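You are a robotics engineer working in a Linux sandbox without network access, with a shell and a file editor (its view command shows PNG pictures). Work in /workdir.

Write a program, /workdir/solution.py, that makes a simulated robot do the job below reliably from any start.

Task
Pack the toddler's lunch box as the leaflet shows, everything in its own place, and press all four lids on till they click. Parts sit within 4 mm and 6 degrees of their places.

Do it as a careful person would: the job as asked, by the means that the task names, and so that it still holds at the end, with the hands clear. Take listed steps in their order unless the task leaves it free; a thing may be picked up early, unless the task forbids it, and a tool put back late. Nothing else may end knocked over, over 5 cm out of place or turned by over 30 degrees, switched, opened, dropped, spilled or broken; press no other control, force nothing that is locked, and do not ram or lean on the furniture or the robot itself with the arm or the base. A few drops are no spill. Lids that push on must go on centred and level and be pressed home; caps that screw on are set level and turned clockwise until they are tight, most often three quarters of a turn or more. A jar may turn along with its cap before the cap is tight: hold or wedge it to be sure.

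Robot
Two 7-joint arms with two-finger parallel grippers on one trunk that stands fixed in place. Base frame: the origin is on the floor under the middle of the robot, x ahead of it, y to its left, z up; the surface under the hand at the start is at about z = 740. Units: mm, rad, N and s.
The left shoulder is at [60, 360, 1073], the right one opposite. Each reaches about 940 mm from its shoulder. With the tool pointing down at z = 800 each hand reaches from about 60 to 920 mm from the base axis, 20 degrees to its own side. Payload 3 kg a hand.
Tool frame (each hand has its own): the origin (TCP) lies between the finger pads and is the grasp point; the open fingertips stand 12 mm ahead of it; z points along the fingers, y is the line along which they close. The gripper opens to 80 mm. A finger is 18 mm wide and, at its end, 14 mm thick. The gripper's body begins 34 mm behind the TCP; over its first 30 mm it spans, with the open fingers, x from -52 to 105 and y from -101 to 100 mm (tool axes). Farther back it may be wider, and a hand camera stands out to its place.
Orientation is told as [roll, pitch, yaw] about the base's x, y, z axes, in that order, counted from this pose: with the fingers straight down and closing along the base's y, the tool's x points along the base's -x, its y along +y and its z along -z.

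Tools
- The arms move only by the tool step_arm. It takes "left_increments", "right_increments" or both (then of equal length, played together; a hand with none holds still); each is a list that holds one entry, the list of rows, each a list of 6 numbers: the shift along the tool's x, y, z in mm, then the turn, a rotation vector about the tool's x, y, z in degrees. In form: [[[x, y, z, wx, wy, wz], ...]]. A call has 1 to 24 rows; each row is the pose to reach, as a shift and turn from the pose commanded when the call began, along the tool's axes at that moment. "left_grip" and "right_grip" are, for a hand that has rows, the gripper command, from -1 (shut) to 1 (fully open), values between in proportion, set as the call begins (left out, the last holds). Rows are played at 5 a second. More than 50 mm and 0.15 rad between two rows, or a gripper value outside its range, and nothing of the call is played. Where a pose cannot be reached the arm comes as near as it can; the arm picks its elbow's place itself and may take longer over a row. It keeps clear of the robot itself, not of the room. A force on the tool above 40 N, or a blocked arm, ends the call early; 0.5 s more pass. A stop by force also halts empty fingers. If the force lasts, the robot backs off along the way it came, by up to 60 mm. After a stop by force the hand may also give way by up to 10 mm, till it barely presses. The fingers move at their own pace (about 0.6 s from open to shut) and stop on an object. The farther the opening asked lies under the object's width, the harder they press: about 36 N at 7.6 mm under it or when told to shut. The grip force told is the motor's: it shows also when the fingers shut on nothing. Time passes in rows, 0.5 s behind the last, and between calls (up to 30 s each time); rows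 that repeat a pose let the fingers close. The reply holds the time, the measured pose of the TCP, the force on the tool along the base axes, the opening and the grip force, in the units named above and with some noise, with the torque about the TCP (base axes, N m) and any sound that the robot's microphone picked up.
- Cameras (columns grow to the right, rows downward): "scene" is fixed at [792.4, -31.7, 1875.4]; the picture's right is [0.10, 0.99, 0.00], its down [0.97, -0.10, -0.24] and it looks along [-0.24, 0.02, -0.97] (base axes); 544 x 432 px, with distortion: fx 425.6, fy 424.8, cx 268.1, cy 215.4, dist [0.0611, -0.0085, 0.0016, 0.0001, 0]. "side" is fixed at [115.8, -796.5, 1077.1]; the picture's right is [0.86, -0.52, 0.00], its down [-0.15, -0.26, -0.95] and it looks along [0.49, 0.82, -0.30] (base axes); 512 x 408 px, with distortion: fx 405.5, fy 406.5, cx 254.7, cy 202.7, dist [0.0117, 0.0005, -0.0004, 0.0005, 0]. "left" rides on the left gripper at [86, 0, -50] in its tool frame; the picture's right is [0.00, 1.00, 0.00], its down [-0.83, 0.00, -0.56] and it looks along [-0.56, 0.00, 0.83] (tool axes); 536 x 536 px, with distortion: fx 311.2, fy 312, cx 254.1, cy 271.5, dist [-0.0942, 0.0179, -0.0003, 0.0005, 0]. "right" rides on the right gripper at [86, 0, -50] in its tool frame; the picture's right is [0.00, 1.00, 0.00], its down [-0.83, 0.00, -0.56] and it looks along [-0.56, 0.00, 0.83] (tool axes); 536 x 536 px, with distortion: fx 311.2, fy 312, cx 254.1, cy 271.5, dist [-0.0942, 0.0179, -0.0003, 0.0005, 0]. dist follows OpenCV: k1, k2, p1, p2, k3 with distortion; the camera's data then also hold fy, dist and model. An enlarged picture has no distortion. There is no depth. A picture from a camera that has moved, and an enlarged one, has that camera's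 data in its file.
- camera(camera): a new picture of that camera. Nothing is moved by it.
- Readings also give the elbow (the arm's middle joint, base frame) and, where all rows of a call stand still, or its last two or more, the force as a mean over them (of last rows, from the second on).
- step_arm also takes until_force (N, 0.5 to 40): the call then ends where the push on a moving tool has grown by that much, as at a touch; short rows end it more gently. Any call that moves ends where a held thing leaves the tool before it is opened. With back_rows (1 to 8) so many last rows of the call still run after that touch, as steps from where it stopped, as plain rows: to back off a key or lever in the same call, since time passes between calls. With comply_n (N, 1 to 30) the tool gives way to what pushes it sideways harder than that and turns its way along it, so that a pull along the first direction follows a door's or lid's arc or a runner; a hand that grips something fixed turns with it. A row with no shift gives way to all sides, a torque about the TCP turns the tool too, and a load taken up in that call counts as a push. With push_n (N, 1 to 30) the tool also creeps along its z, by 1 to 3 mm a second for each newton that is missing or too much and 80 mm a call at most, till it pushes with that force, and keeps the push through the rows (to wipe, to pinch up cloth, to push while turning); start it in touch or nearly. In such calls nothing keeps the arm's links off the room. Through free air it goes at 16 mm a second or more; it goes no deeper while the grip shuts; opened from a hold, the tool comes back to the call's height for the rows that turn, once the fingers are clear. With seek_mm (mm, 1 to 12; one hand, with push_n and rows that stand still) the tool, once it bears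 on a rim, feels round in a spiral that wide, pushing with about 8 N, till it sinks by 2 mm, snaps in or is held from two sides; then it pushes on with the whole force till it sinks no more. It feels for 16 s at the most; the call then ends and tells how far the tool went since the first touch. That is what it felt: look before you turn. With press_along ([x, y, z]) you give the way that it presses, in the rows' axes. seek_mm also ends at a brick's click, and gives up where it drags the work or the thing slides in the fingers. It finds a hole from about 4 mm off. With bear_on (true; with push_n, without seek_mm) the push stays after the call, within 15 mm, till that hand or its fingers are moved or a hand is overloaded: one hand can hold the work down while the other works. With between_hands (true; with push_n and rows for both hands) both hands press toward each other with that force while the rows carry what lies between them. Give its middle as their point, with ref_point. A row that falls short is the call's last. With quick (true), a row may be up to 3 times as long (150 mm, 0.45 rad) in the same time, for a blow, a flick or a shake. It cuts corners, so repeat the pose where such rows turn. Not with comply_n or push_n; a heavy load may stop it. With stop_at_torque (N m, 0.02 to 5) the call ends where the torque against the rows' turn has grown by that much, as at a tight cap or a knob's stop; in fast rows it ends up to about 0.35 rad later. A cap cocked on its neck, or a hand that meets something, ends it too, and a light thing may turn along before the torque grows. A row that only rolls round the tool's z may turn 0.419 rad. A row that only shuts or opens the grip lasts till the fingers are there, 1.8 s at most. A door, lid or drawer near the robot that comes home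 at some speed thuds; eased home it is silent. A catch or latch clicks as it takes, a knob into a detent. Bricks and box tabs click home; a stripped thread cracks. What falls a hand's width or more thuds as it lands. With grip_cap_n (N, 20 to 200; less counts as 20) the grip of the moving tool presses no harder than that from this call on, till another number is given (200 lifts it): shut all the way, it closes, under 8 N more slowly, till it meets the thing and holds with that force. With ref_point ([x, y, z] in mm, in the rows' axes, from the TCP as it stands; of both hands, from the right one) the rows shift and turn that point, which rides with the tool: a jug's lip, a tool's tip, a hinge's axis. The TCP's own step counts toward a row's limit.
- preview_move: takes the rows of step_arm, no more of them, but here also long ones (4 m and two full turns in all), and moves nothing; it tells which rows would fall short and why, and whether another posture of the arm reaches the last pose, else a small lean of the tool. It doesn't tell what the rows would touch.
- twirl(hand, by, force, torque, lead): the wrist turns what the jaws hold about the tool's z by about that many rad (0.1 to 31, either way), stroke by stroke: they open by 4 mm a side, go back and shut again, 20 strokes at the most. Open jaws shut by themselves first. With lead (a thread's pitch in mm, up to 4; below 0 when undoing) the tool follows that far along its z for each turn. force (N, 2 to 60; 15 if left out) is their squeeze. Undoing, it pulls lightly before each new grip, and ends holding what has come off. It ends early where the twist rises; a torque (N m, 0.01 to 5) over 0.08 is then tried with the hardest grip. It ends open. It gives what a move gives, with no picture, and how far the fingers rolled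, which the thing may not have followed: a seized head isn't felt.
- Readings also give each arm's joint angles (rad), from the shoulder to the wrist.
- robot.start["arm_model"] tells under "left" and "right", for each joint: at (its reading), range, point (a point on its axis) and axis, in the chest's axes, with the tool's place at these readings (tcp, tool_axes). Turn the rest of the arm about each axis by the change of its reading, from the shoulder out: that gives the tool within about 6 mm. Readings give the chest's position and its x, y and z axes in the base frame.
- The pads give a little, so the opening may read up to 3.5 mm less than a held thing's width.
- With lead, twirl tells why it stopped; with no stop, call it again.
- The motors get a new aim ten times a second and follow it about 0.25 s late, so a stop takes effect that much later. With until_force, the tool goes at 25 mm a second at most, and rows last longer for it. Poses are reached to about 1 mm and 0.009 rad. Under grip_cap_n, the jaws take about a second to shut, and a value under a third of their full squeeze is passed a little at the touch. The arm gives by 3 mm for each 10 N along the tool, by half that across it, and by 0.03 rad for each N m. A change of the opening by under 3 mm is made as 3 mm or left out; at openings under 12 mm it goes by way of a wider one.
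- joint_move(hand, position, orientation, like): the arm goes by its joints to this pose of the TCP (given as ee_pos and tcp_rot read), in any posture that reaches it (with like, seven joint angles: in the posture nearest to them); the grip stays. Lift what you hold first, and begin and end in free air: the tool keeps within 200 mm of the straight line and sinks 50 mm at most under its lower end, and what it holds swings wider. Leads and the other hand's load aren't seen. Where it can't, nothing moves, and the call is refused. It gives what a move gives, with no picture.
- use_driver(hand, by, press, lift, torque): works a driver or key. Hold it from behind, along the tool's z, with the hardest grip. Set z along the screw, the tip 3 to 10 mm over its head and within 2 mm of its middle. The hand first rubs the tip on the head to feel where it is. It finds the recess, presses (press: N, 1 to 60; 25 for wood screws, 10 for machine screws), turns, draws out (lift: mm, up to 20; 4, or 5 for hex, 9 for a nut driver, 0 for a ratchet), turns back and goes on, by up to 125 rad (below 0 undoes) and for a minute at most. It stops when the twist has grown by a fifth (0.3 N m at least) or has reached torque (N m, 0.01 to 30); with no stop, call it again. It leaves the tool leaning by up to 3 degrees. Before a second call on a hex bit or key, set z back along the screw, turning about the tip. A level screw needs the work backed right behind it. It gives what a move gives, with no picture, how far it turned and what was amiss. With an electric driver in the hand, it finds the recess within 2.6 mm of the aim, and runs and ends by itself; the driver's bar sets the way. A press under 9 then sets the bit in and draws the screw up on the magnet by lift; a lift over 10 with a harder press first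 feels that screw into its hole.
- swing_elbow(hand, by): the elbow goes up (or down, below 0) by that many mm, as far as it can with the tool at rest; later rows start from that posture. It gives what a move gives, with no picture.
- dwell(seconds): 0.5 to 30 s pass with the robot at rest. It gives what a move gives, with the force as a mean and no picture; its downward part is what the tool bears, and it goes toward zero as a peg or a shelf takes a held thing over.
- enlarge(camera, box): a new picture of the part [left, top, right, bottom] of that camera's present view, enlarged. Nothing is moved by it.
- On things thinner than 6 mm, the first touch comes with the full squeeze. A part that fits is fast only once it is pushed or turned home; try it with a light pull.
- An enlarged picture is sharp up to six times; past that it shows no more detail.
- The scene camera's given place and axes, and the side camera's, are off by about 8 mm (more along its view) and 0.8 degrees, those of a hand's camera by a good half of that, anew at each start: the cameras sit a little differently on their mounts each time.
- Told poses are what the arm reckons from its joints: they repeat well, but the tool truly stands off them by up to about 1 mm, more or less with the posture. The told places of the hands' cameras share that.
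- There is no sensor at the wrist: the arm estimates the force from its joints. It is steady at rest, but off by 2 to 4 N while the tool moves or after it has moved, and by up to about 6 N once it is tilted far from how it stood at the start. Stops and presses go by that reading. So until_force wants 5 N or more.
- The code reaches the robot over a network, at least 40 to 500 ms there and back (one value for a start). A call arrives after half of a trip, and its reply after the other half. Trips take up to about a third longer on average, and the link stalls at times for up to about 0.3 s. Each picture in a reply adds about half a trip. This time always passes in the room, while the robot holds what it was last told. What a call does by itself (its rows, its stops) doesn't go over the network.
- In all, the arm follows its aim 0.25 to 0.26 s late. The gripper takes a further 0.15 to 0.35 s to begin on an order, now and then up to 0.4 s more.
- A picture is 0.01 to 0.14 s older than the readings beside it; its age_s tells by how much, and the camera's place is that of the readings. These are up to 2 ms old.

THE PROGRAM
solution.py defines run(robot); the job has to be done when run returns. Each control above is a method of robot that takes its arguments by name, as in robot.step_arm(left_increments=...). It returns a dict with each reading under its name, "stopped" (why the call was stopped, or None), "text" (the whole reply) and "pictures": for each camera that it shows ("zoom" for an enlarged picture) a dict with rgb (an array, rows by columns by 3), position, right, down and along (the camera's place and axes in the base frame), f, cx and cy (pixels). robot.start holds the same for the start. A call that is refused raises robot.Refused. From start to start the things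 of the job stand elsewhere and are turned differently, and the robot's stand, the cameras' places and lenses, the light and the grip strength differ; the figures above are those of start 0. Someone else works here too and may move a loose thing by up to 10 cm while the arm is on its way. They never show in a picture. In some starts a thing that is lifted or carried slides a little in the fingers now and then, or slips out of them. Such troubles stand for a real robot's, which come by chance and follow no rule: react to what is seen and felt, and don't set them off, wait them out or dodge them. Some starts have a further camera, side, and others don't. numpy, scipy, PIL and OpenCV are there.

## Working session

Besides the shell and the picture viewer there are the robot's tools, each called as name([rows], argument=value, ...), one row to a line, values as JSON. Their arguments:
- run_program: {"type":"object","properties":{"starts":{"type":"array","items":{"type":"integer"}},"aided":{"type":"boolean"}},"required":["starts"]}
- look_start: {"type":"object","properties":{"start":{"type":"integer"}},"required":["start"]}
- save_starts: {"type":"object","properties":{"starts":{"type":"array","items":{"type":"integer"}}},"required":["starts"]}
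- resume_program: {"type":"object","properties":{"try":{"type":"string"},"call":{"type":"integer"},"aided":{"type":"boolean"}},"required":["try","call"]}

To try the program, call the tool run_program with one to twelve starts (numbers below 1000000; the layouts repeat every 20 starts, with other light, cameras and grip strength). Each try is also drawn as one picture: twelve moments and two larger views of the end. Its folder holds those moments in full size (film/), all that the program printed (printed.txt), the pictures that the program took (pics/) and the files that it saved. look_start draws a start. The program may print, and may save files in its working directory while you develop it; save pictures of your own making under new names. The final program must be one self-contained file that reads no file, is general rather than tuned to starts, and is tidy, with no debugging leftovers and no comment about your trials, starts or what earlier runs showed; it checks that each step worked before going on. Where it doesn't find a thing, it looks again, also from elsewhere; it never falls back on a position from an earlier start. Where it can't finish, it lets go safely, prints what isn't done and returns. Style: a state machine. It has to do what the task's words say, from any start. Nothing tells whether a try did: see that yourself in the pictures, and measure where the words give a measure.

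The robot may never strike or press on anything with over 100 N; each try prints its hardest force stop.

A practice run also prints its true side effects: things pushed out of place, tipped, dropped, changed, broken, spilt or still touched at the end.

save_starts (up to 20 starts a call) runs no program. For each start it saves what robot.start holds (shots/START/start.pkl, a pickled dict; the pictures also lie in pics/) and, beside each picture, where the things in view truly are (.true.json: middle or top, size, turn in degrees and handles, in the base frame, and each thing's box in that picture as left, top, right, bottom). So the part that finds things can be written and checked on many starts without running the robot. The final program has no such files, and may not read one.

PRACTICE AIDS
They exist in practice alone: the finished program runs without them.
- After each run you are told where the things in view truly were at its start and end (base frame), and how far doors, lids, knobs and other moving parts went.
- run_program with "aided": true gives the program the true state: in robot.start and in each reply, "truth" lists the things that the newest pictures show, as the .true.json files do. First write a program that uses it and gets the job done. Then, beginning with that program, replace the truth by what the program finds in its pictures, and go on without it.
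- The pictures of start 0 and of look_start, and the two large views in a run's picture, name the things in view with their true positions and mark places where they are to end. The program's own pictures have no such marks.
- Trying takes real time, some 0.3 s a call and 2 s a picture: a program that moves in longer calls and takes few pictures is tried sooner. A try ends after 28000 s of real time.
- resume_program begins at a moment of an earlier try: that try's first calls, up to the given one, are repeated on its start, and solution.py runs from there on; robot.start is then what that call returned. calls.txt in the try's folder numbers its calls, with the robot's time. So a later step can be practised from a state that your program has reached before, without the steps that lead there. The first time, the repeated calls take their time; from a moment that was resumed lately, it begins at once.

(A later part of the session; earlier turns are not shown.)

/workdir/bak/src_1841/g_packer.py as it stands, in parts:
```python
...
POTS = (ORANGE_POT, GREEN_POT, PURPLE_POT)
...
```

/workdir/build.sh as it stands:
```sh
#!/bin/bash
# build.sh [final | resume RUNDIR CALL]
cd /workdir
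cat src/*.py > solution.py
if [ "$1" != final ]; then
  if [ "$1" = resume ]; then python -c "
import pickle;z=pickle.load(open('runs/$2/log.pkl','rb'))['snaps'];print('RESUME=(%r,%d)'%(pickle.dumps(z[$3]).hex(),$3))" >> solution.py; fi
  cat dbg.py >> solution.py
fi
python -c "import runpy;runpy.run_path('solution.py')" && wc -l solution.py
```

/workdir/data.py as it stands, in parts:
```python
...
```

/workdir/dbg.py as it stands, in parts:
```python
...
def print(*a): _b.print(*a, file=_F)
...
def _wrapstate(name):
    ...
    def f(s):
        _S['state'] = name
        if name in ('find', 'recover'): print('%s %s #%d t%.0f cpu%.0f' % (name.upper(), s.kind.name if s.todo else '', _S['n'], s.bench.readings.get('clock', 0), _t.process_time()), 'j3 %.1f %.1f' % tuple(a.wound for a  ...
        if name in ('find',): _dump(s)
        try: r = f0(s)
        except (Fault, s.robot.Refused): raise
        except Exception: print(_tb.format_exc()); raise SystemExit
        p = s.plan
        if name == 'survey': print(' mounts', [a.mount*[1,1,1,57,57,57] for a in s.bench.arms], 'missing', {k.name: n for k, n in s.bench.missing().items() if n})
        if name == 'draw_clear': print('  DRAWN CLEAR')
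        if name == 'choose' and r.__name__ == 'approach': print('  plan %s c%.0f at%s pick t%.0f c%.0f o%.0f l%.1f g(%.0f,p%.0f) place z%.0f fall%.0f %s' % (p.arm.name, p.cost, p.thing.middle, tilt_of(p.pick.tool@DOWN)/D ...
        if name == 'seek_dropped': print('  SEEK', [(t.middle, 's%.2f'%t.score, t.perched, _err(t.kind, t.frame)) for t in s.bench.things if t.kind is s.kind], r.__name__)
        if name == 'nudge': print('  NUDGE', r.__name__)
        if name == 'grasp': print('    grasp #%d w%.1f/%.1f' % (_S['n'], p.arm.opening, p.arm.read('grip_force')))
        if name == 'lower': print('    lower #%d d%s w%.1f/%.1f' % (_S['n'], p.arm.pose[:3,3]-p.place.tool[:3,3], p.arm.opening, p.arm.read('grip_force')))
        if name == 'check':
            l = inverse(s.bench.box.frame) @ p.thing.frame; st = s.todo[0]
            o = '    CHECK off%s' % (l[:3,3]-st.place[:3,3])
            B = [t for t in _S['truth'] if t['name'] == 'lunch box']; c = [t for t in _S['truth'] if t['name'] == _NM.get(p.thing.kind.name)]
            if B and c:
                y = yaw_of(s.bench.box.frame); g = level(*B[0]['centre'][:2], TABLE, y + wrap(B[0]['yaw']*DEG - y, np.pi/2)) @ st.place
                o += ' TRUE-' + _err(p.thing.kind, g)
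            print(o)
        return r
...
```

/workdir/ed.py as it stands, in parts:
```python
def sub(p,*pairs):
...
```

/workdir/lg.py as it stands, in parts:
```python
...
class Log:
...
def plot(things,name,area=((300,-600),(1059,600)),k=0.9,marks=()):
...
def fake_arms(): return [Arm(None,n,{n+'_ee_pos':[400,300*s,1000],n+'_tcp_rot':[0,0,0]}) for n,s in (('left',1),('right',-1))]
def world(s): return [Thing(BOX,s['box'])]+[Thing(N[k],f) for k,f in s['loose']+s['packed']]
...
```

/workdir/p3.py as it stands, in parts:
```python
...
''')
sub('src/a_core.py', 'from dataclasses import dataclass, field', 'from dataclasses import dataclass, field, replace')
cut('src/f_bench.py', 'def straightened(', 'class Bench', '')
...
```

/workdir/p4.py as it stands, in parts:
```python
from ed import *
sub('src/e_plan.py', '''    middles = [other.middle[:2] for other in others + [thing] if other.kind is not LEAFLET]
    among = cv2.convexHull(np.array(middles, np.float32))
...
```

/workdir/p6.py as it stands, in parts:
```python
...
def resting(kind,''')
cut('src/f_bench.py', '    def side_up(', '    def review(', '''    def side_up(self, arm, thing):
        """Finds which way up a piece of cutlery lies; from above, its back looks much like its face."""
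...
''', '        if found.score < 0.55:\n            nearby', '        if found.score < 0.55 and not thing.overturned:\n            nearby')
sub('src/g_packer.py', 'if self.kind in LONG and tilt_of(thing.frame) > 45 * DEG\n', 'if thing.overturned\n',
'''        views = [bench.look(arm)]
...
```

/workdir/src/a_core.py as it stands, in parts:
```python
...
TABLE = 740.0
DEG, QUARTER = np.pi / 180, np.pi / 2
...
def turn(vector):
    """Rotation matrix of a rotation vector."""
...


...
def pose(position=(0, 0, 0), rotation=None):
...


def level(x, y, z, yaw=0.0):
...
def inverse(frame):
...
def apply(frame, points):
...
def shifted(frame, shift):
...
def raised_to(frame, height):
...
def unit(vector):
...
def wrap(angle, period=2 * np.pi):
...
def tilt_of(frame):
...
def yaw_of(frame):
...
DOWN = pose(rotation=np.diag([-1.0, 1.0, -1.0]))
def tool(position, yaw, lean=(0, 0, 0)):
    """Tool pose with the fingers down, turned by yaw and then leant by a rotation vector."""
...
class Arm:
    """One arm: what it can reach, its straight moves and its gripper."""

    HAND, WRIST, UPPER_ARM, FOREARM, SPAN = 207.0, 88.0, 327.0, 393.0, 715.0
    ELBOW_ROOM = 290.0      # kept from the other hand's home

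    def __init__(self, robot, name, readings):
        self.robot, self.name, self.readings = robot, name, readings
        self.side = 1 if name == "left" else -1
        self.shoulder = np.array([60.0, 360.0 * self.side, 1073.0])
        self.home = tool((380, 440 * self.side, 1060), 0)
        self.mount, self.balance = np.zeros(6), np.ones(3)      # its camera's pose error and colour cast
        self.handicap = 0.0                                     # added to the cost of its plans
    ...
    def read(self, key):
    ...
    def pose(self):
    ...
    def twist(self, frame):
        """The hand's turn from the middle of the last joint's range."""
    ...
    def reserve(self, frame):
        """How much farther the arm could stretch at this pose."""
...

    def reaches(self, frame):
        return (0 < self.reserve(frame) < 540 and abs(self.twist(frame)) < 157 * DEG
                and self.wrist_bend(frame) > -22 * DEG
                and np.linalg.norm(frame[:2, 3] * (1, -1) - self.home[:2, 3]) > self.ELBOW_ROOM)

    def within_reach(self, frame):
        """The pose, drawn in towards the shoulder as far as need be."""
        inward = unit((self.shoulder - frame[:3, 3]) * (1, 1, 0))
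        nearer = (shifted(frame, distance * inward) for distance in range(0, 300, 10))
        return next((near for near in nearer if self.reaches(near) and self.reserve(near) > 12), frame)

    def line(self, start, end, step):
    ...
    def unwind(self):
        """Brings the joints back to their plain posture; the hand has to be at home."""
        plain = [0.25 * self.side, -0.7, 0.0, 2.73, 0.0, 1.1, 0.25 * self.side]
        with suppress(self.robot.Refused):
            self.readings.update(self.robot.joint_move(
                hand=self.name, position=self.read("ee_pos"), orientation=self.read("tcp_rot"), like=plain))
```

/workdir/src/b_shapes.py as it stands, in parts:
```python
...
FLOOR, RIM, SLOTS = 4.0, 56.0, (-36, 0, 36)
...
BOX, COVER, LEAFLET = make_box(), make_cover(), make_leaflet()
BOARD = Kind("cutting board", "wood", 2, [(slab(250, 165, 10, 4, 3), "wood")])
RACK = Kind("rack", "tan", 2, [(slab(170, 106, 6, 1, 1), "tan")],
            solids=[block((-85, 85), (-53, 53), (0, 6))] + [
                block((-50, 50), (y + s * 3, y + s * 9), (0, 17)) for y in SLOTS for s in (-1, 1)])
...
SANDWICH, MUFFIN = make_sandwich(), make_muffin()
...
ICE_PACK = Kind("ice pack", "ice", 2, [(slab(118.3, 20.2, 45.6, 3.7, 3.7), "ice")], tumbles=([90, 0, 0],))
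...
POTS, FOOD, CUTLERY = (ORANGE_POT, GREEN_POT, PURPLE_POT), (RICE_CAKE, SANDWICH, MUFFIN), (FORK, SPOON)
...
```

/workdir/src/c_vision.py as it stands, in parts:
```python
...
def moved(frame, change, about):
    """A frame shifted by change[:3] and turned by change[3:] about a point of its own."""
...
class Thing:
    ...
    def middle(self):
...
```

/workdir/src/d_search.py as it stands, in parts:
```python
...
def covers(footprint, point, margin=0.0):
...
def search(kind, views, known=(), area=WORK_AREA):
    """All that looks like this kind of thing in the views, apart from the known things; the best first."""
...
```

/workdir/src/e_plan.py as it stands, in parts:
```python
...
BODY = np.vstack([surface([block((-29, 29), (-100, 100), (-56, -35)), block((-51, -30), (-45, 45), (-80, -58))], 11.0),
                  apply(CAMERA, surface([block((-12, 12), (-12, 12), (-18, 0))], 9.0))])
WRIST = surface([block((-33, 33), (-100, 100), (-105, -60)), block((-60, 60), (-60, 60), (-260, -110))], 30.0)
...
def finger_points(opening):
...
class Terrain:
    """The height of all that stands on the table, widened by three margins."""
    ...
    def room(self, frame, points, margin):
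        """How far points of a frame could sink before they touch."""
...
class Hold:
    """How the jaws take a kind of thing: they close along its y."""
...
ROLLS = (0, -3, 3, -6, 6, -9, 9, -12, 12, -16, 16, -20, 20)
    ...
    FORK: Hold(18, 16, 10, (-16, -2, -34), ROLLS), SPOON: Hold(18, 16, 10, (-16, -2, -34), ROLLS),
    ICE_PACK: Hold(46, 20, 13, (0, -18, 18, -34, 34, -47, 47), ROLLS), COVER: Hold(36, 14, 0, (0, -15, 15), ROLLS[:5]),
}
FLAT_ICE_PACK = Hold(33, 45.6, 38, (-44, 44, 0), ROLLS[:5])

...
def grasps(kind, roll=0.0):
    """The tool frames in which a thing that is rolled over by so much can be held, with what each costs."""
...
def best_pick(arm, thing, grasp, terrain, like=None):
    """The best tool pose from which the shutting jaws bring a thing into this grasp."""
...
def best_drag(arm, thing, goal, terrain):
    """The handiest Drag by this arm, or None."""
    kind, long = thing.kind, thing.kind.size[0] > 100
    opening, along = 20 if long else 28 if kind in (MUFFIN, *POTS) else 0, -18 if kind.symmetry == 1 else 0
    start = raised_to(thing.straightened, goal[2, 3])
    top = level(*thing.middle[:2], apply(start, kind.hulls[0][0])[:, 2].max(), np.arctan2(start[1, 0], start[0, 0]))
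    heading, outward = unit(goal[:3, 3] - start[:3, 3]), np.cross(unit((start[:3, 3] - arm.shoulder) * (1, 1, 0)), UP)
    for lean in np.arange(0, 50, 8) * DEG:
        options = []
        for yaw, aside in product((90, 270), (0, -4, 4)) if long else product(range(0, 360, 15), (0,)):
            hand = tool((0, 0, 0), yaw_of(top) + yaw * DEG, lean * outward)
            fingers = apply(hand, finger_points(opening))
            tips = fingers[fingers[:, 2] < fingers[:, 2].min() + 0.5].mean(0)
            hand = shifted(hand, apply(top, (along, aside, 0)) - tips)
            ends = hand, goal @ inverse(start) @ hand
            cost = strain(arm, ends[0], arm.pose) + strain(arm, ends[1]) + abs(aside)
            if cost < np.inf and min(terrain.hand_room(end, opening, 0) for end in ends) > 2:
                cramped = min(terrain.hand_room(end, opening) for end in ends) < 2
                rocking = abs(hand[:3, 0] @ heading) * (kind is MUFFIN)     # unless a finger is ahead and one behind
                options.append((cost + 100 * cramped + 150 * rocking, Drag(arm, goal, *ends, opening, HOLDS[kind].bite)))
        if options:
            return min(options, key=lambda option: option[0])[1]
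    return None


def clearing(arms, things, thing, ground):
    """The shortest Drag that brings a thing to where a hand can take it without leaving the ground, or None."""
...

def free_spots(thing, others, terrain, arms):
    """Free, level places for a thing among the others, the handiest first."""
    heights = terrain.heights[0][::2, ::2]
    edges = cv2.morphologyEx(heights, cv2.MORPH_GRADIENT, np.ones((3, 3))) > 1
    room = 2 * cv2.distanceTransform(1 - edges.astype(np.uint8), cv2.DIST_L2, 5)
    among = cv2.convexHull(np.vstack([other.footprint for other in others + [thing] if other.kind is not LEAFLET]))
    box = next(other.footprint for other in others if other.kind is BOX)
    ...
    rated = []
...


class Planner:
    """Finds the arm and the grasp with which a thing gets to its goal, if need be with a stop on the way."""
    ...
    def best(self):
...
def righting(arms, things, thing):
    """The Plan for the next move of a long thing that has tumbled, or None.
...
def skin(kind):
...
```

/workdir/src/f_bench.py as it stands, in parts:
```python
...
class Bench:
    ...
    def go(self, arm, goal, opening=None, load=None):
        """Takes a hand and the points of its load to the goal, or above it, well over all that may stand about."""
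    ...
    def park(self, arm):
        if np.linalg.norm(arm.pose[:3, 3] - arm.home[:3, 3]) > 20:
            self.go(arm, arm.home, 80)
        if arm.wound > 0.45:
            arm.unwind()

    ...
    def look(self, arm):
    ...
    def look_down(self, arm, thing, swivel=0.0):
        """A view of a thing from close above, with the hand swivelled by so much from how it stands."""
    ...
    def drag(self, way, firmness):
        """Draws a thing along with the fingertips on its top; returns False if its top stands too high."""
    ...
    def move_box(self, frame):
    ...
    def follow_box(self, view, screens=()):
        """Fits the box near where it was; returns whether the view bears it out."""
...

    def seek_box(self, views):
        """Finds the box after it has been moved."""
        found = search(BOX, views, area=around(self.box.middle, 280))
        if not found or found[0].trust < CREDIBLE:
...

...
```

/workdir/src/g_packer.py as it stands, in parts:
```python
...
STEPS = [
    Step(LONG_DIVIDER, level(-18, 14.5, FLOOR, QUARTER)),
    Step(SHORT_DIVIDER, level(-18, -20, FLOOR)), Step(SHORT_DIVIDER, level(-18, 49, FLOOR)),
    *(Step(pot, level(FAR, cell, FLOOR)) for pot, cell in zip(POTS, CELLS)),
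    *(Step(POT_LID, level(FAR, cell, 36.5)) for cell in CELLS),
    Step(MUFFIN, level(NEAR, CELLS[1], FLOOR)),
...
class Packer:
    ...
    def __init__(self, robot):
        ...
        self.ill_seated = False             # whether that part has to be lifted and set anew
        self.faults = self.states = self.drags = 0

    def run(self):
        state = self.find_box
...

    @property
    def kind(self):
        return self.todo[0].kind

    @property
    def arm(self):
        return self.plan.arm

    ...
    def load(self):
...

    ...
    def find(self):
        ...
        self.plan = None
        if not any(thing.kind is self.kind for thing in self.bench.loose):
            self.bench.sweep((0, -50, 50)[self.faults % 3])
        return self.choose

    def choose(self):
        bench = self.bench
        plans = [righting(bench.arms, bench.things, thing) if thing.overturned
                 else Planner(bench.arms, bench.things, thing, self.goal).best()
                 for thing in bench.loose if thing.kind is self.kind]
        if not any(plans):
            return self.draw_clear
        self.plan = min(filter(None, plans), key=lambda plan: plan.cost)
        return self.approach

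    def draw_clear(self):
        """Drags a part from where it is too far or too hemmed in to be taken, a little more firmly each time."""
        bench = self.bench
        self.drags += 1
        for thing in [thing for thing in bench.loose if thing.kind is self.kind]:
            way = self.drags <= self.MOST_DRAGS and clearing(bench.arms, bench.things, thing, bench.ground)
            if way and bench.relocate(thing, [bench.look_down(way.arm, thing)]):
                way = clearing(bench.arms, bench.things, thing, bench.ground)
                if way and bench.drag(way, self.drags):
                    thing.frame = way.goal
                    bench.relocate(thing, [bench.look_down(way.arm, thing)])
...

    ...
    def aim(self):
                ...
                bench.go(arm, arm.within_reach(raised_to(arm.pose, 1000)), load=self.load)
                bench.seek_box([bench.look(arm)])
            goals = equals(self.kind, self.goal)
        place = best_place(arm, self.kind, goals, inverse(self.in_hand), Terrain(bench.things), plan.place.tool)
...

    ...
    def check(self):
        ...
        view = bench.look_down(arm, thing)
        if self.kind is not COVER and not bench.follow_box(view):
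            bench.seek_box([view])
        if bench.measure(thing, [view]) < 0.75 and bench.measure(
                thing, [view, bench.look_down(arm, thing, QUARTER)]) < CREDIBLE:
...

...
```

View /workdir/a.png

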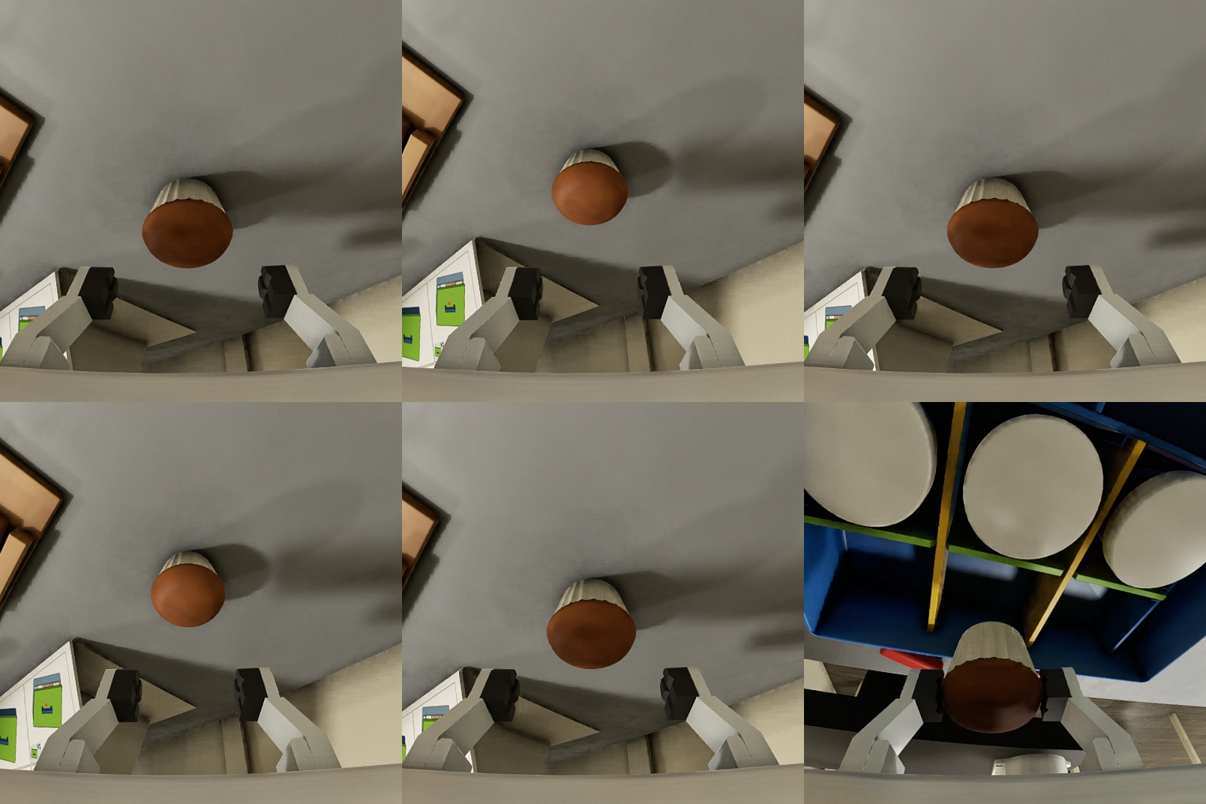

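```bash
cd /workdir; cat > y4.py <<'E'
from lg import *
L=Log('040_start127'); W=world(L.snaps[408]); arms=fake_arms()
ice=[t for t in world(L.snaps[min(L.snaps)]) if t.kind is ICE_PACK][0]; W.append(ice)
print(ice.frame[:3,3])
plot(W,'a.png',((600,-300),(1059,400)),1.3)
T=Terrain(W)
for arm in arms:
    for g,c in grasps(ICE_PACK):
        p=best_pick(arm,ice,g,T)
        if p.cost<np.inf: print(arm.name,g[:3,3],tilt_of(g@DOWN)/DEG,p.cost,p.opening,p.fall)
    print(arm.name,'reserve',[arm.reserve(ice.frame@level(o,0,46)@DOWN) for o in (-47,0,47)])
    for o in (-47,0,47):
        for flip in (0,np.pi):
            for roll in (-12,-6,0,6,12):
                f=ice.frame@level(o,0,46,flip)@DOWN@pose(rotation=turn((roll*DEG,0,0)))
                if arm.reaches(f): print('  ',o,round(flip),roll,'res %.0f'%arm.reserve(f),'fingers %.1f body %.1f wrist %.1f'%(T.room(f,finger_points(29),2),T.room(f,BODY,8),T.room(f,WRIST,8)))
ground=cv2.convexHull(np.vstack([t.footprint for t in W]))
print(clearing(arms,W,ice,ground))
E
python y4.py
```

```text
[853.7  29.2 740.1]
left reserve [np.float64(-61.14370258100189), np.float64(-61.040911017359576), np.float64(-63.48984880969988)]
right reserve [np.float64(-49.630071190004514), np.float64(-85.01163863330419), np.float64(-121.4302344917395)]
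None
```

View /workdir/a.png

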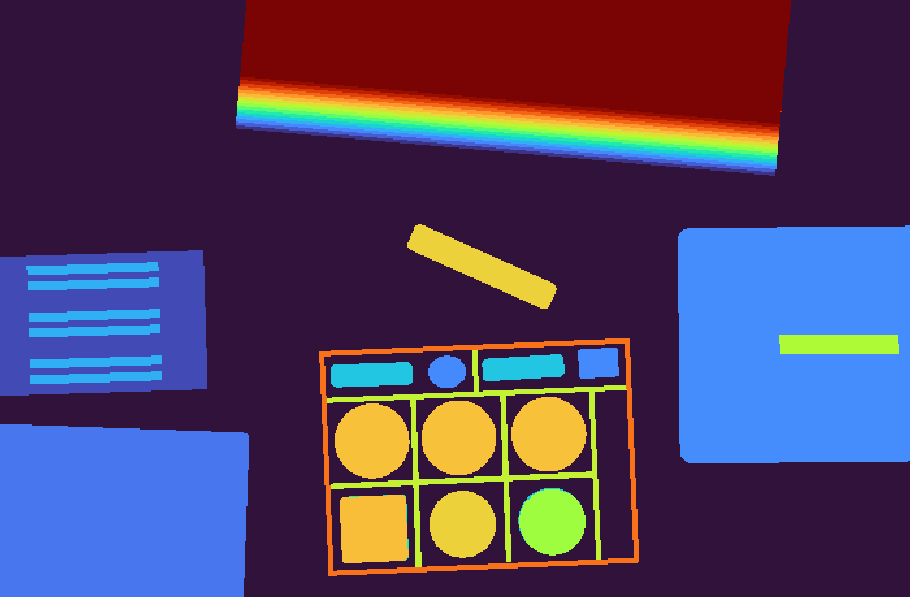

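```bash
cd /workdir; nproc; cat > y5.py <<'E'
from lg import *
LAY={}
for d in sorted(glob.glob('runs/0[1-4]*_start*')):
    st=int(d.split('start')[1])
    if not os.path.exists(d+'/log.pkl'): continue
    try: z=pickle.load(open(d+'/log.pkl','rb'))['snaps']
    except Exception: continue
    if not z: continue
    s=z[min(z)]
    if s['todo']==18 and len(s['loose'])==21: LAY[st%20]=s
pickle.dump(LAY,open('lay.pkl','wb'))
def dist(a,b): return min(min(-cv2.pointPolygonTest(b,tuple(map(float,p[0])),True) for p in a),min(-cv2.pointPolygonTest(a,tuple(map(float,p[0])),True) for p in b))
for k in sorted(LAY):
    W=world(LAY[k]); g=lambda K:[t for t in W if t.kind is K][0]
    b,i,l=g(BOX),g(ICE_PACK),g(LEAFLET)
    print(k,'box',b.frame[:2,3],'%.0f'%(yaw_of(b.frame)/DEG),'ice',i.frame[:2,3],i.frame[:2,3]-b.frame[:2,3],'%.0f'%(wrap(yaw_of(i.frame),np.pi)/DEG),'gap %.0f'%dist(i.footprint,b.footprint),'leaf',l.frame[:2,3]-b.frame[:2,3],'gap %.0f'%dist(i.footprint,l.footprint), 'xmin %.0f'%min(t.middle[0] for t in W), 'near sh %.0f'%min(np.hypot(t.middle[0]-60,abs(t.middle[1])-360) for t in W))
E
python y5.py
```

```text
2
0 box [644.8  49.5] -0 ice [828.4  43.4] [183.6  -6.2] 57 gap 58 leaf [260.8 -47.6] gap 45 xmin 473 near sh 415
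1 box [695.4 -50.2] 0 ice [856.4  25.2] [161.   75.3] -4 gap 16 leaf [249.3 -11.5] gap 27 xmin 538 near sh 496
2 box [ 708.7 -115.5] 6 ice [782.  64.] [ 73.3 179.4] -1 gap 42 leaf [176.4  18.2] gap 44 xmin 436 near sh 397
3 box [645.1 -49.5] -0 ice [823.9  58.2] [178.8 107.6] -1 gap 33 leaf [263.3  36.5] gap 26 xmin 470 near sh 417
4 box [644.1   7.9] -4 ice [830.9  32.2] [186.8  24.2] -66 gap 63 leaf [261.8 -27.4] gap 43 xmin 466 near sh 435
5 box [644.4  -0.7] -0 ice [816.  -33.6] [171.5 -33. ] 38 gap 34 leaf [251.8 -32.4] gap 29 xmin 469 near sh 418
6 box [683.1  45. ] -0 ice [848.3 -34.3] [165.2 -79.3] 40 gap 29 leaf [255.4  14.2] gap 42 xmin 530 near sh 484
7 box [701.5  31.6] 3 ice [853.7  29.2] [152.2  -2.4] 66 gap 32 leaf [236.9 -20.1] gap 58 xmin 518 near sh 459
8 box [524.7  62.3] 3 ice [664.5  53.2] [139.8  -9.1] 76 gap 27 leaf [200.8 -61.4] gap 41 xmin 317 near sh 280
9 box [593.9 -95.2] 3 ice [ 759.  -167.6] [165.1 -72.3] -35 gap 24 leaf [259.1  42.2] gap 29 xmin 430 near sh 389
10 box [ 695.5 -100.7] -0 ice [ 872.2 -143.3] [176.7 -42.6] -83 gap 74 leaf [249.  -72.8] gap 53 xmin 540 near sh 487
11 box [648.4 -92. ] -0 ice [ 821.3 -122.2] [172.8 -30.2] 69 gap 58 leaf [248.1  34.1] gap 46 xmin 480 near sh 426
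12 box [618.1  63.7] 2 ice [734.9  50.1] [116.8 -13.5] 90 gap 18 leaf [240.9  38.8] gap 111 xmin 415 near sh 357
13 box [652.1 -42.6] -174 ice [851.7   8.5] [199.6  51. ] 87 gap 99 leaf [242.9 -12.2] gap 36 xmin 465 near sh 424
14 box [694.5   0.3] 0 ice [859.7  41.1] [165.2  40.8] 28 gap 23 leaf [245.5  11.3] gap 25 xmin 510 near sh 454
15 box [ 603.3 -123.8] 2 ice [752.7  10.7] [149.4 134.5] 77 gap 44 leaf [236.9 -15.8] gap 70 xmin 424 near sh 389
16 box [645.    6.6] 2 ice [784.3  -5.7] [139.3 -12.3] 88 gap 39 leaf [226.7  -7.1] gap 76 xmin 435 near sh 383
17 box [595.7 -49.5] -0 ice [763.   81.5] [167.3 131. ] 31 gap 27 leaf [262.3  10.2] gap 30 xmin 435 near sh 377
18 box [684.1 -11.3] 3 ice [846.9 122.9] [162.8 134.2] 70 gap 51 leaf [249.9  12.9] gap 58 xmin 532 near sh 523
19 box [ 593.7 -150. ] -0 ice [ 733.9 -111.3] [140.2  38.8] 75 gap 30 leaf [213.3  48.1] gap 52 xmin 394 near sh 372
```

```bash
cd /workdir; cat > y6.py <<'E'
from lg import *
LAY=pickle.load(open('lay.pkl','rb')); rng=np.random.default_rng(int(sys.argv[1])); arms=fake_arms()
def dist(a,b): return min(min(-cv2.pointPolygonTest(b,tuple(map(float,p[0])),True) for p in a),min(-cv2.pointPolygonTest(a,tuple(map(float,p[0])),True) for p in b))
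def dense(t): return cv2.convexHull(t.footprint)
def pick(W,ice):
    T=Terrain(W+[ice]); return min(best_pick(a,ice,g,T).cost for a in arms for g,c in grasps(ICE_PACK))
out=[]
for k in sorted(LAY):
    W0=world(LAY[k]); ground=cv2.convexHull(np.vstack([t.footprint for t in W0]))
    W=[t for t in W0 if t.kind in (BOX,LEAFLET,BOARD,RACK,COVER)]; b=W[0]; home=b.frame.copy(); n=0
    while n<5:
        b.frame=home
        ice=Thing(ICE_PACK,level(home[0,3]+rng.uniform(115,200),home[1,3]+rng.uniform(-90,140),TABLE,rng.uniform(0,np.pi)))
        if dist(ice.footprint,b.footprint)<16 or min(dist(ice.footprint,t.footprint) for t in W[1:])<25 or ice.frame[0,3]>875: continue
        n+=1; b.frame=shifted(home,(5,0,0)); c=pick(W,ice); r=''
        if c>25:
            r='drag %s'%(clearing(arms,W+[ice],ice,ground) is not None)
            for d in (20,45):
                b.frame=shifted(home,(-d,0,0)); r+='  box-%d: %.0f'%(d,pick(W,ice))
            print(k,ice.frame[:2,3],'%.0f'%(yaw_of(ice.frame)/DEG),'cost %.0f'%c,r,flush=True)
        out.append((k,ice.frame,c))
print(len(out),sum(o[2]==np.inf for o in out)); pickle.dump(out,open('mc%s.pkl'%sys.argv[1],'wb'))
E
(python y6.py 1 > y6a.txt &  python y6.py 2 > y6b.txt; wait); cat y6a.txt y6b.txt
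```

```text
0 [762.1 132.9] 97 cost 62 drag True  box-20: 0  box-45: 0
1 [ 854.3 -113.5] 112 cost 40 drag False  box-20: 39  box-45: 39
1 [871.6  52. ] 51 cost inf drag False  box-20: 60  box-45: 10
2 [ 834.5 -154.3] 101 cost inf drag False  box-20: 11  box-45: 11
2 [ 842.1 -110.1] 83 cost 60 drag True  box-20: 24  box-45: 24
2 [ 828.4 -116.8] 101 cost inf drag True  box-20: 12  box-45: 12
2 [ 840.4 -149.5] 89 cost inf drag True  box-20: 30  box-45: 24
6 [858.9  83. ] 76 cost 81 drag True  box-20: 64  box-45: 63
7 [824.8  28.1] 82 cost 38 drag True  box-20: 13  box-45: 10
8 [683.7   1.9] 94 cost 28 drag True  box-20: 28  box-45: 28
10 [856.7 -52. ] 115 cost 25 drag True  box-20: 11  box-45: 11
12 [736.7  -1.5] 93 cost inf drag True  box-20: 0  box-45: 0
14 [857.1  66.5] 57 cost 57 drag False  box-20: 48  box-45: 10
14 [848.9  20.8] 58 cost 35 drag False  box-20: 7  box-45: 7
18 [812.3   0.2] 76 cost 34 drag True  box-20: 3  box-45: 3
100 5
1 [818.9 -36.6] 88 cost inf drag True  box-20: 6  box-45: 6
2 [ 841.1 -146.2] 84 cost 59 drag True  box-20: 27  box-45: 24
2 [ 836.7 -115.6] 102 cost inf drag True  box-20: 18  box-45: 18
2 [827.5 -62.2] 89 cost inf drag True  box-20: 9  box-45: 9
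2 [ 845.6 -142.8] 85 cost 76 drag True  box-20: 38  box-45: 38
7 [868.3 136.7] 71 cost 68 drag False  box-20: 68  box-45: 67
7 [866.9  24.6] 92 cost inf drag True  box-20: inf  box-45: 37
10 [833.9 -14.5] 64 cost 36 drag False  box-20: 4  box-45: 4
14 [828.8 -31.7] 70 cost 30 drag False  box-20: 3  box-45: 3
14 [858.  -57.6] 100 cost 82 drag True  box-20: 81  box-45: 69
18 [839.5  99.6] 77 cost 26 drag False  box-20: 26  box-45: 26
100 4
```

```bash
cd /workdir; python - <<'E'
import pickle,numpy as np,glob
from scipy.spatial.transform import Rotation as R
np.set_printoptions(precision=3,suppress=True,linewidth=200)
s=pickle.load(open(sorted(glob.glob('shots/*/start.pkl'))[0],'rb')); m=s['arm_model']['left']
J=m['joints'] if isinstance(m,dict) and 'joints' in m else m
print(m.keys() if isinstance(m,dict) else type(m))
for j in J: print(j)
sh=np.array(J[1]['point']); el=np.array(J[3]['point']); ax=np.array(J[3]['axis']); w=np.array(J[5]['point'])
for q in (J[3]['range'][1],J[3]['range'][1]-.05,J[3]['range'][1]-.1,J[3]['range'][0]):
    p=el+R.from_rotvec(ax*(q-J[3]['at'])).apply(w-el); print(q,np.linalg.norm(p-sh))
E
```

```text
dict_keys(['at', 'range', 'point', 'axis', 'slides', 'tcp', 'tool_axes'])
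at
range
point
axis
slides
tcp
tool_axesTraceback (most recent call last):
  File "<stdin>", line 8, in <module>
KeyError: 1
```

```bash
cd /workdir; python - <<'E'
import pickle,numpy as np,glob
from scipy.spatial.transform import Rotation as R
np.set_printoptions(precision=3,suppress=True,linewidth=200)
s=pickle.load(open(sorted(glob.glob('shots/*/start.pkl'))[0],'rb')); m={k:np.array(v) for k,v in s['arm_model']['left'].items()}
print(m['at']);print(m['range'].T)
sh,el,w=m['point'][[1,3,5]]; ax=m['axis'][3]
for q in (m['range'][3][1],m['range'][3][1]-.05,m['range'][3][1]-.1,m['range'][3][0]):
    p=el+R.from_rotvec(ax*(q-m['at'][3])).apply(w-el); print(q,np.linalg.norm(p-sh))
E
```

```text
[ 0.276 -0.099  0.103  2.316  0.013  0.924  0.371]
[[-2.862 -1.728 -2.862  0.105 -2.862 -0.576 -3.648]
 [ 2.862  1.728  2.862  3.037  2.862  3.124  2.077]]
3.03687 212.5271800337016
2.98687 228.85732525044625
2.93687 245.16296603401608
0.10472 707.6832190377914
```

```bash
cd /workdir; python - <<'E'
from ed import *
sub('src/a_core.py',
'''    HAND, WRIST, UPPER_ARM, FOREARM, SPAN = 207.0, 88.0, 327.0, 393.0, 715.0
''','''    HAND, WRIST, UPPER_ARM, FOREARM = 207.0, 88.0, 327.0, 393.0
    SPAN, FOLDED = 715.0, 228.0     # the most and the least from shoulder to wrist
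''',
'''    ELBOW_ROOM = 290.0      # kept''','''    ELBOW_ROOM = 290.0              # kept''',
'''    def reaches(self, frame):
        return (0 < self.reserve(frame) < 540 and abs(self.twist(frame)) < 157 * DEG
''','''    def cramped(self, frame):
        """Whether the elbow would fold too far at this pose or straight above it."""
        nearest = raised_to(frame, max(frame[2, 3], self.shoulder[2] + self.HAND * frame[2, 2]))
        return self.reserve(nearest) > self.SPAN - self.FOLDED

    def reaches(self, frame):
        return (self.reserve(frame) > 0 and not self.cramped(frame) and abs(self.twist(frame)) < 157 * DEG
''',
'''        """The pose, drawn in towards the shoulder as far as need be."""
        inward = unit((self.shoulder - frame[:3, 3]) * (1, 1, 0))
        nearer = (shifted(frame, distance * inward) for distance in range(0, 300, 10))
        return next((near for near in nearer if self.reaches(near) and self.reserve(near) > 12), frame)
''','''        """The pose, moved towards the shoulder or away from it as far as need be."""
        inward = unit((self.shoulder - frame[:3, 3]) * (1, 1, 0)) * (-1 if self.cramped(frame) else 1)
        nearer = (shifted(frame, distance * inward) for distance in range(0, 300, 10))
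        return next((near for near in nearer if self.reaches(near) and self.reserve(near) > 12), frame)
''',
'''        """Brings the joints back to their plain posture; the hand has to be at home."""''',
'''        """Brings the joints back to their plain posture, with the hand at home."""''',
'''                hand=self.name, position=self.read("ee_pos"), orientation=self.read("tcp_rot"), like=plain))''',
'''                hand=self.name, position=self.home[:3, 3].tolist(), orientation=[0.0, 0.0, 0.0], like=plain))''')
sub('src/f_bench.py',
'''        if np.linalg.norm(arm.pose[:3, 3] - arm.home[:3, 3]) > 20:
            self.go(arm, arm.home, 80)
        if arm.wound > 0.45:
''','''        """Takes a hand home; by its joints if the arm is wound too far for a straight way."""
        try:
            if np.linalg.norm(arm.pose[:3, 3] - arm.home[:3, 3]) > 20:
                self.go(arm, arm.home, 80)
        except Fault:
            if arm.wound < 0.9:
                raise
        if arm.wound > 0.45:
''')
sub('src/e_plan.py',
'''    ICE_PACK: Hold(46, 20, 13, (0, -18, 18, -34, 34, -47, 47), ROLLS), COVER: Hold(36, 14, 0, (0, -15, 15), ROLLS[:5]),
''','''    ICE_PACK: Hold(46, 20, 13, (0, -18, 18, -34, 34, -47, 47), ROLLS), COVER: Hold(36, 14, 0, (0, -15, 15), ROLLS[:5]),
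    BOX: Hold(RIM, 3, 0, bite=6.0),
''',
'''    """The handiest Drag by this arm, or None."""
    kind, long = thing.kind, thing.kind.size[0] > 100
    opening, along = 20 if long else 28 if kind in (MUFFIN, *POTS) else 0, -18 if kind.symmetry == 1 else 0
''','''    """The handiest Drag by this arm, or None. The box is drawn with the fingers astride its leading wall."""
    kind, long = thing.kind, thing.kind.size[0] > 100
    opening, along = 20 if long else 28 if kind in (MUFFIN, *POTS) else 0, -18 if kind in CUTLERY else 0
    if kind is BOX:
        opening, along = 14, np.copysign(84.5, (inverse(thing.frame) @ goal)[0, 3])
''',
'''def free_spots(''','''def giving_way(arms, things, thing):
    """The Drag that takes the box a little away from a part that it hems in; None if that would not help."""
    def pick_cost(box_frame):
        terrain = Terrain(others + [Thing(BOX, box_frame)])
        return min(best_pick(arm, thing, grasp, terrain).cost for arm in arms for grasp, _ in grasps(thing.kind, thing.roll))

    box = next(other for other in things if other.kind is BOX)
    others = [other for other in things if not covers(box.footprint, other.middle)]
    goal = box.frame @ level(-np.copysign(45, apply(inverse(box.frame), thing.middle)[0]), 0, 0)
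    terrain = Terrain(others)
    if (thing in others and terrain.room(goal, skin(BOX), Terrain.TIGHT) > -1.5
            and pick_cost(goal) + 15 < pick_cost(box.frame)):
        return next(filter(None, (best_drag(arm, box, goal, terrain) for arm in arms)), None)
    return None


def free_spots(''')
sub('src/g_packer.py',
'''        plans = [righting(bench.arms, bench.things, thing) if thing.overturned
                 else Planner(bench.arms, bench.things, thing, self.goal).best()
                 for thing in bench.loose if thing.kind is self.kind]
        if not any(plans):
            return self.draw_clear
        self.plan = min(filter(None, plans), key=lambda plan: plan.cost)
        return self.approach
''','''        plans = [righting(bench.arms, bench.things, thing) if thing.overturned
                 else Planner(bench.arms, bench.things, thing, self.goal).best() for thing in self.candidates]
        self.plan = min(filter(None, plans), key=lambda plan: plan.cost, default=None)
        return self.approach if self.plan and self.plan.pick.cost < 25 else self.make_room

    def make_room(self):
        """Draws the box aside, once in the job at most, if it is what makes a part hard to take."""
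        bench = self.bench
        for thing in () if self.box_drawn else self.candidates:
            way = giving_way(bench.arms, bench.things, thing)
            if way:
                self.plan, self.box_drawn = None, bench.drag(way, 0)
                if self.box_drawn:
                    bench.move_box(way.goal)
                bench.keep_track(bench.look_down(way.arm, bench.box))
                return self.choose
        return self.approach if self.plan else self.draw_clear
''',
'''        for thing in [thing for thing in bench.loose if thing.kind is self.kind]:
            way = self.drags''','''        for thing in self.candidates:
            way = self.drags''',
'''        if not any(thing.kind is self.kind for thing in self.bench.loose):
''','''        if not self.candidates:
''',
'''    @property
    def arm(self):''','''    @property
    def candidates(self):
        """The loose parts that would do for the present step."""
        return [thing for thing in self.bench.loose if thing.kind is self.kind]

    @property
    def arm(self):''',
'''        self.faults = self.states = self.drags = 0

    def run''','''        self.box_drawn = False
        self.faults = self.states = self.drags = 0

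    def run''',
'''        if self.kind is not COVER and not bench.follow_box(view):
            bench.seek_box([view])
''','''        if self.kind is not COVER:
            bench.keep_track(view)
''',
'''                bench.seek_box([bench.look(arm)])
''','''                bench.seek_box(bench.look(arm))
''')
sub('src/f_bench.py',
'''    def seek_box(self, views):
        """Finds the box after it has been moved."""
        found = search(BOX, views, area''','''    def keep_track(self, view):
        if not self.follow_box(view):
            self.seek_box(view)

    def seek_box(self, view):
        """Finds the box after it has been moved."""
        found = search(BOX, [view], area''')
sub('dbg.py',"        if name == 'draw_clear': print('  DRAWN CLEAR')\n        if name == 'choose' and r.__name__ == 'approach':",
"        if name == 'draw_clear': print('  DRAWN CLEAR')\n        if name == 'make_room' and r.__name__ == 'choose': print('  DRAWN BOX', s.box_drawn)\n        if name in ('choose', 'make_room') and r.__name__ == 'approach':")
E
grep -n "seek_box\|cramped" src/*.py
cat > y7.py <<'E'
from lg import *
LAY=pickle.load(open('lay.pkl','rb')); arms=fake_arms()
for k in sorted(LAY):
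    W=[t for t in world(LAY[k]) if t.kind in (BOX,LEAFLET,BOARD,RACK,COVER,ICE_PACK)]; b=W[0]; b.frame=shifted(b.frame,(5,0,0))
    if abs(yaw_of(b.frame))>1: b.frame=b.frame@level(0,0,0,np.pi)
    ice=[t for t in W if t.kind is ICE_PACK][0]; t=time.time()
    p=Planner(arms,W,ice,b.frame@STEPS[-2].place).best(); s='%d '%k+('%s %.0f pick %.0f t%.0f o%.0f'%(p.arm.name,p.cost,p.pick.cost,tilt_of(p.pick.tool@DOWN)/DEG,p.pick.opening) if p else 'NONE')
    if not p or p.pick.cost>=25:
        w=giving_way(arms,W,ice)
        if w:
            b.frame=shifted(w.goal,(5.5,0,0)); p=Planner(arms,W,ice,b.frame@STEPS[-2].place).best(); s+=' -> drag %s %s %s; %s %.0f pick %.0f t%.0f o%.0f'%(w.arm.name,w.start[:3,3],w.end[:3,3],p.arm.name,p.cost,p.pick.cost,tilt_of(p.pick.tool@DOWN)/DEG,p.pick.opening)
        else: s+=' no help'
    print(s,'%.1fs'%(time.time()-t))
L=Log('040_start128'); W=world(L.snaps[241]); m=[t for t in W if t.kind is MUFFIN][0]
p=Planner(arms,W,m,W[0].frame@STEPS[9].place).best(); print(p.arm.name,p.cost,p.pick.cost,p.pick.tool[:3,2],p.spot)
E
python y7.py
```

```text
src/a_core.py:174:    def cramped(self, frame):
src/a_core.py:180:        return (self.reserve(frame) > 0 and not self.cramped(frame) and abs(self.twist(frame)) < 157 * DEG
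src/a_core.py:186:        inward = unit((self.shoulder - frame[:3, 3]) * (1, 1, 0)) * (-1 if self.cramped(frame) else 1)
src/e_plan.py:252:                cramped = min(terrain.hand_room(end, opening) for end in ends) < 2
src/e_plan.py:254:                options.append((cost + 100 * cramped + 150 * rocking, Drag(arm, goal, *ends, opening, HOLDS[kind].bite)))
src/f_bench.py:139:            self.seek_box(view)
src/f_bench.py:141:    def seek_box(self, view):
src/g_packer.py:248:                bench.seek_box(bench.look(arm))
0 left 52 pick 28 t9 o39 no help 1.2s
1 left 45 pick 6 t8 o39 0.4s
2 right 39 pick 4 t8 o39 0.5s
3 left 27 pick 2 t0 o39 0.5s
4 left 34 pick 8 t3 o39 0.2s
5 right 26 pick 2 t0 o39 0.5s
6 right 41 pick 5 t8 o39 0.3s
7 NONE -> drag left [622.1  27.8 808. ] [577.2  25.9 808. ]; right 69 pick 20 t17 o39 0.7s
8 right 26 pick 5 t3 o39 1.1s
9 right 22 pick 2 t0 o39 0.7s
10 right 65 pick 42 t12 o39 no help 0.9s
11 right 22 pick 0 t0 o39 0.3s
12 NONE -> drag left [538.7  60.9 808. ] [493.7  59.4 808. ]; left 21 pick 0 t0 o39 2.8s
13 left 114 pick 52 t27 o39 no help 0.8s
14 left 69 pick 20 t17 o39 0.8s
15 right 20 pick 0 t0 o39 0.5s
16 right 26 pick 4 t0 o39 0.4s
17 left 23 pick 2 t0 o39 0.6s
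18 left 48 pick 27 t9 o39 no help 0.7s
19 right 20 pick 0 t0 o39 0.5s
left 48.245616023482405 4.849605849956787 [-0.1  0.2 -1. ] None
```

```bash
cd /workdir; ./build.sh resume 040_start127 408
```

```text
2132 solution.py
```

resume_program(try="040_start127", call=408, aided=true)

```text
start 127: the program ran to its end; ended at 1021 s after 94 calls; force stops 0; side effects: none; picture: runs/041_start127/film.png
truly, at the start (base frame, mm): lunch box middle [702.0, 32.0, 768.0], turned -87.0 degrees; long divider middle [844.0, 327.0, 764.0], turned -88.0 degrees; short divider middle [772.0, 325.0, 764.0], turned -88.0 degrees; short divider middle [808.0, 326.0, 764.0], turned -88.0 degrees; purple snack pot middle [549.0, -348.0, 759.0], turned -64.0 degrees; green snack pot middle [641.0, -328.0, 759.0], turned -177.0 degrees; orange snack pot middle [650.0, -139.0, 759.0], turned 4.0 degrees; sandwich square middle [518.0, 327.0, 751.0], turned -157.0 degrees; rice cake middle [611.0, 262.0, 758.0], turned -9.0 degrees; sandwich square middle [564.0, 513.0, 751.0], turned -101.0 degrees; rice cake middle [792.0, 491.0, 748.0], turned -72.0 degrees; mini muffin middle [933.0, 300.0, 760.0], turned -94.0 degrees; ice pack middle [853.0, 29.0, 763.0], turned -114.0 degrees; chunky spoon middle [545.0, 108.0, 748.0], turned 119.0 degrees; chunky fork middle [519.0, -43.0, 748.0], turned 109.0 degrees; snack pot lid middle [537.0, -146.0, 745.0], turned 97.0 degrees
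truly, at the end (base frame, mm): lunch box middle [668.0, 31.0, 768.0], turned -88.0 degrees; long divider middle [650.0, 45.0, 762.0], turned -88.0 degrees; short divider middle [651.0, 10.0, 762.0], turned 2.0 degrees; short divider middle [649.0, 79.0, 762.0], turned 2.0 degrees; purple snack pot middle [683.0, 112.0, 763.0], turned -47.0 degrees; green snack pot middle [685.0, 47.0, 763.0], turned -139.0 degrees; orange snack pot middle [688.0, -22.0, 763.0], turned 22.0 degrees; sandwich square middle [614.0, 112.0, 777.0], turned -178.0 degrees; rice cake middle [619.0, -25.0, 768.0], turned 37.0 degrees; sandwich square middle [614.0, 112.0, 755.0], turned -179.0 degrees; rice cake middle [620.0, -25.0, 752.0], turned -55.0 degrees; mini muffin middle [617.0, 44.0, 764.0], turned 43.0 degrees; ice pack middle [654.0, -72.0, 767.0], turned -177.0 degrees; chunky spoon middle [734.0, 93.0, 752.0], turned -89.0 degrees; chunky fork middle [740.0, -25.0, 752.0], turned -87.0 degrees; snack pot lid middle [683.0, 112.0, 781.0], turned 127.0 degrees
```

```bash
cd /workdir; cut -c1-190 runs/041_start127/dbg.txt | head -50; ./build.sh resume 040_start128 241; echo "HOOK='P.todo=P.todo[:1]'" >> solution.py
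```

```text
FIND ice pack #408 t822 cpu1 j3 0.1 0.1
    follow_box lunch box v433 s0.30 n144 d[ 0.1 -0.3  0. ] a0.1 err[-4.6  0.1 -0.6] y0.3 t0/0
    follow_box lunch box v433 s1.00 n144 d[ 5.8 -0.1  0.1] a0.2 err[ 1.2  0.4 -0.6] y0.3 t0/0
  DRAWN BOX True
  plan right c69 at[853.5  29.  762.8] pick t17 c20 o39 l0.0 g(-49,p16) place z811 fall21 
    relocate ice pack v436 s1.00 n89 d[-0.5 -0.2 -0. ] a0.2 err[-0.1 -0.2 -0.2] y0.1 t0/0
    close_in ice pack v438 s0.98 n90 d[-0.2  0.2  0. ] a0.0 err[-0.3  0.  -0.2] y0.1 t0/0
    grasp #441 w20.0/42.6
    load_in_hand ice pack v444 s0.50 n77 d[-0.2  1.4 -0.4] a3.3 err[-0.1 -0.3 -0.4] y-0.2 t3/4
    load_in_hand ice pack v444 s0.51 n77 d[0.3 1.6 2.2] a3.3 err[ 0.3 -0.  -0.9] y0.0 t3/4
    load_in_hand ice pack v444 s0.51 n77 d[0.5 1.6 7.1] a3.4 err[ 0.6 -0.  -1. ] y0.0 t3/4
    load_in_hand ice pack v444 s0.51 n77 d[ 7.4  2.1 14.3] a14.2 err[ 0.2  0.1 -0.8] y0.1 t4/4
    load_in_hand ice pack v444 s0.42 n79 d[-3.1  0.8 -7.1] a9.8 err[ 1.3 -0.6  1.4] y-0.6 t6/4
    load_in_hand ice pack v444 s0.50 n77 d[18.5  2.6 24.4] a29.6 err[-0.   0.1 -0.9] y0.2 t4/4
    load_in_hand ice pack v444 s0.43 n81 d[ -3.6   0.7 -20.8] a21.9 err[ 2.  -0.6  2.8] y-0.7 t9/4
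    follow_box lunch box v444 s1.00 n126 d[-0.9 -0.1 -0.5] a0.1 err[ 0.3  0.3 -1.1] y0.4 t0/0
    lower #448 d[-0.1 -0.1 -0.2] w20.0/41.7
    follow_box lunch box v452 s1.00 n153 d[-0.3  0.  -0.2] a0.1 err[-0.1  0.3 -0.8] y0.3 t0/0
    measure ice pack v452 s0.98 n69 d[-0.7  2.3 -0.1] a0.5 err[-0.7 -0.  -0.3] y-0.2 t0/0
    CHECK off[-0.6  2.3  0. ] TRUE-err[-0.4 -2.6 -0.2] y-1.0 t0/0
  NUDGE check
    follow_box lunch box v459 s1.00 n230 d[-0.2  0.3  0.2] a0.0 err[-0.3  0.6 -0.4] y0.3 t0/0
    measure ice pack v459 s0.93 n45 d[ 0.8 -2.  -0.1] a0.2 err[-1.   0.3 -0.3] y-0.0 t0/0
    CHECK off[0.1 0.3 0. ] TRUE-err[-1.4 -0.6 -0.2] y-1.0 t0/0
FIND box lid #459 t935 cpu3 j3 0.4 0.0
  plan right c1 at[ 794.  -245.5  746.4] pick t0 c1 o33 l0.0 g(0,p0) place z823 fall0 
    relocate box lid v461 s0.94 n165 d[0.2 1.3 0. ] a0.0 
    close_in box lid v463 s1.00 n90 d[-0.2 -0.5  0.5] a0.1 
    grasp #466 w13.7/43.2
    load_in_hand box lid v469 s0.81 n61 d[-0.2 -0.1 -0.2] a0.1 
    load_in_hand box lid v469 s0.86 n62 d[-0.1 -0.1  2.7] a0.3 
     #472 r [666.8  29.7 830.6] F[ 0.8 -1.   1. ] w13.3/43.3 row 10 (right hand): the force on the tool changed by as much as 
box lid: it does not go down into its place
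RECOVER box lid #472 t959 cpu4 j3 0.4 0.0
    load_in_hand box lid v475 s0.49 n62 d[ 4.1 -0.1 -0.8] a0.3 
    load_in_hand box lid v475 s0.86 n67 d[-0.5 -0.1 -2.6] a0.3 
    lower #479 d[ 0.3 -0.2 -0.1] w13.3/43.2
FIND box lid #481 t978 cpu4 j3 0.4 0.1
  plan right c1 at[ 794.3 -244.8  746.9] pick t0 c1 o33 l0.0 g(0,p0) place z823 fall0 
    relocate box lid v483 s0.94 n164 d[-0.1  0.6 -0.4] a0.0 
    close_in box lid v485 s1.00 n88 d[-0.1 -0.5  0.6] a0.1 
    grasp #488 w13.7/43.6
    load_in_hand box lid v491 s0.81 n64 d[ 0.4 -0.8 -2.5] a0.6 
    load_in_hand box lid v491 s0.84 n64 d[-0.1 -0.5 -0.3] a0.3 
     #495 r [666.4  31.  828.1] F[ 0.1 -0.3 -0.1] w13.3/43.3 row 5 (right hand): the force on the tool changed by as much as  
    lower #495 d[0.1 0.3 2.6] w13.3/43.3
     #496 r [667.6  31.6 827. ] F[-6.2 -6.7 28.6] w13.3/43.0  ['heard: snap']
    measure box lid v501 s0.99 n143 d[ 0.5  2.2 -0.1] a0.2 
    CHECK off[0.6 2.2 0. ]
FIND  #501 t1016 cpu5 j3 0.4 0.0
2132 solution.py
```

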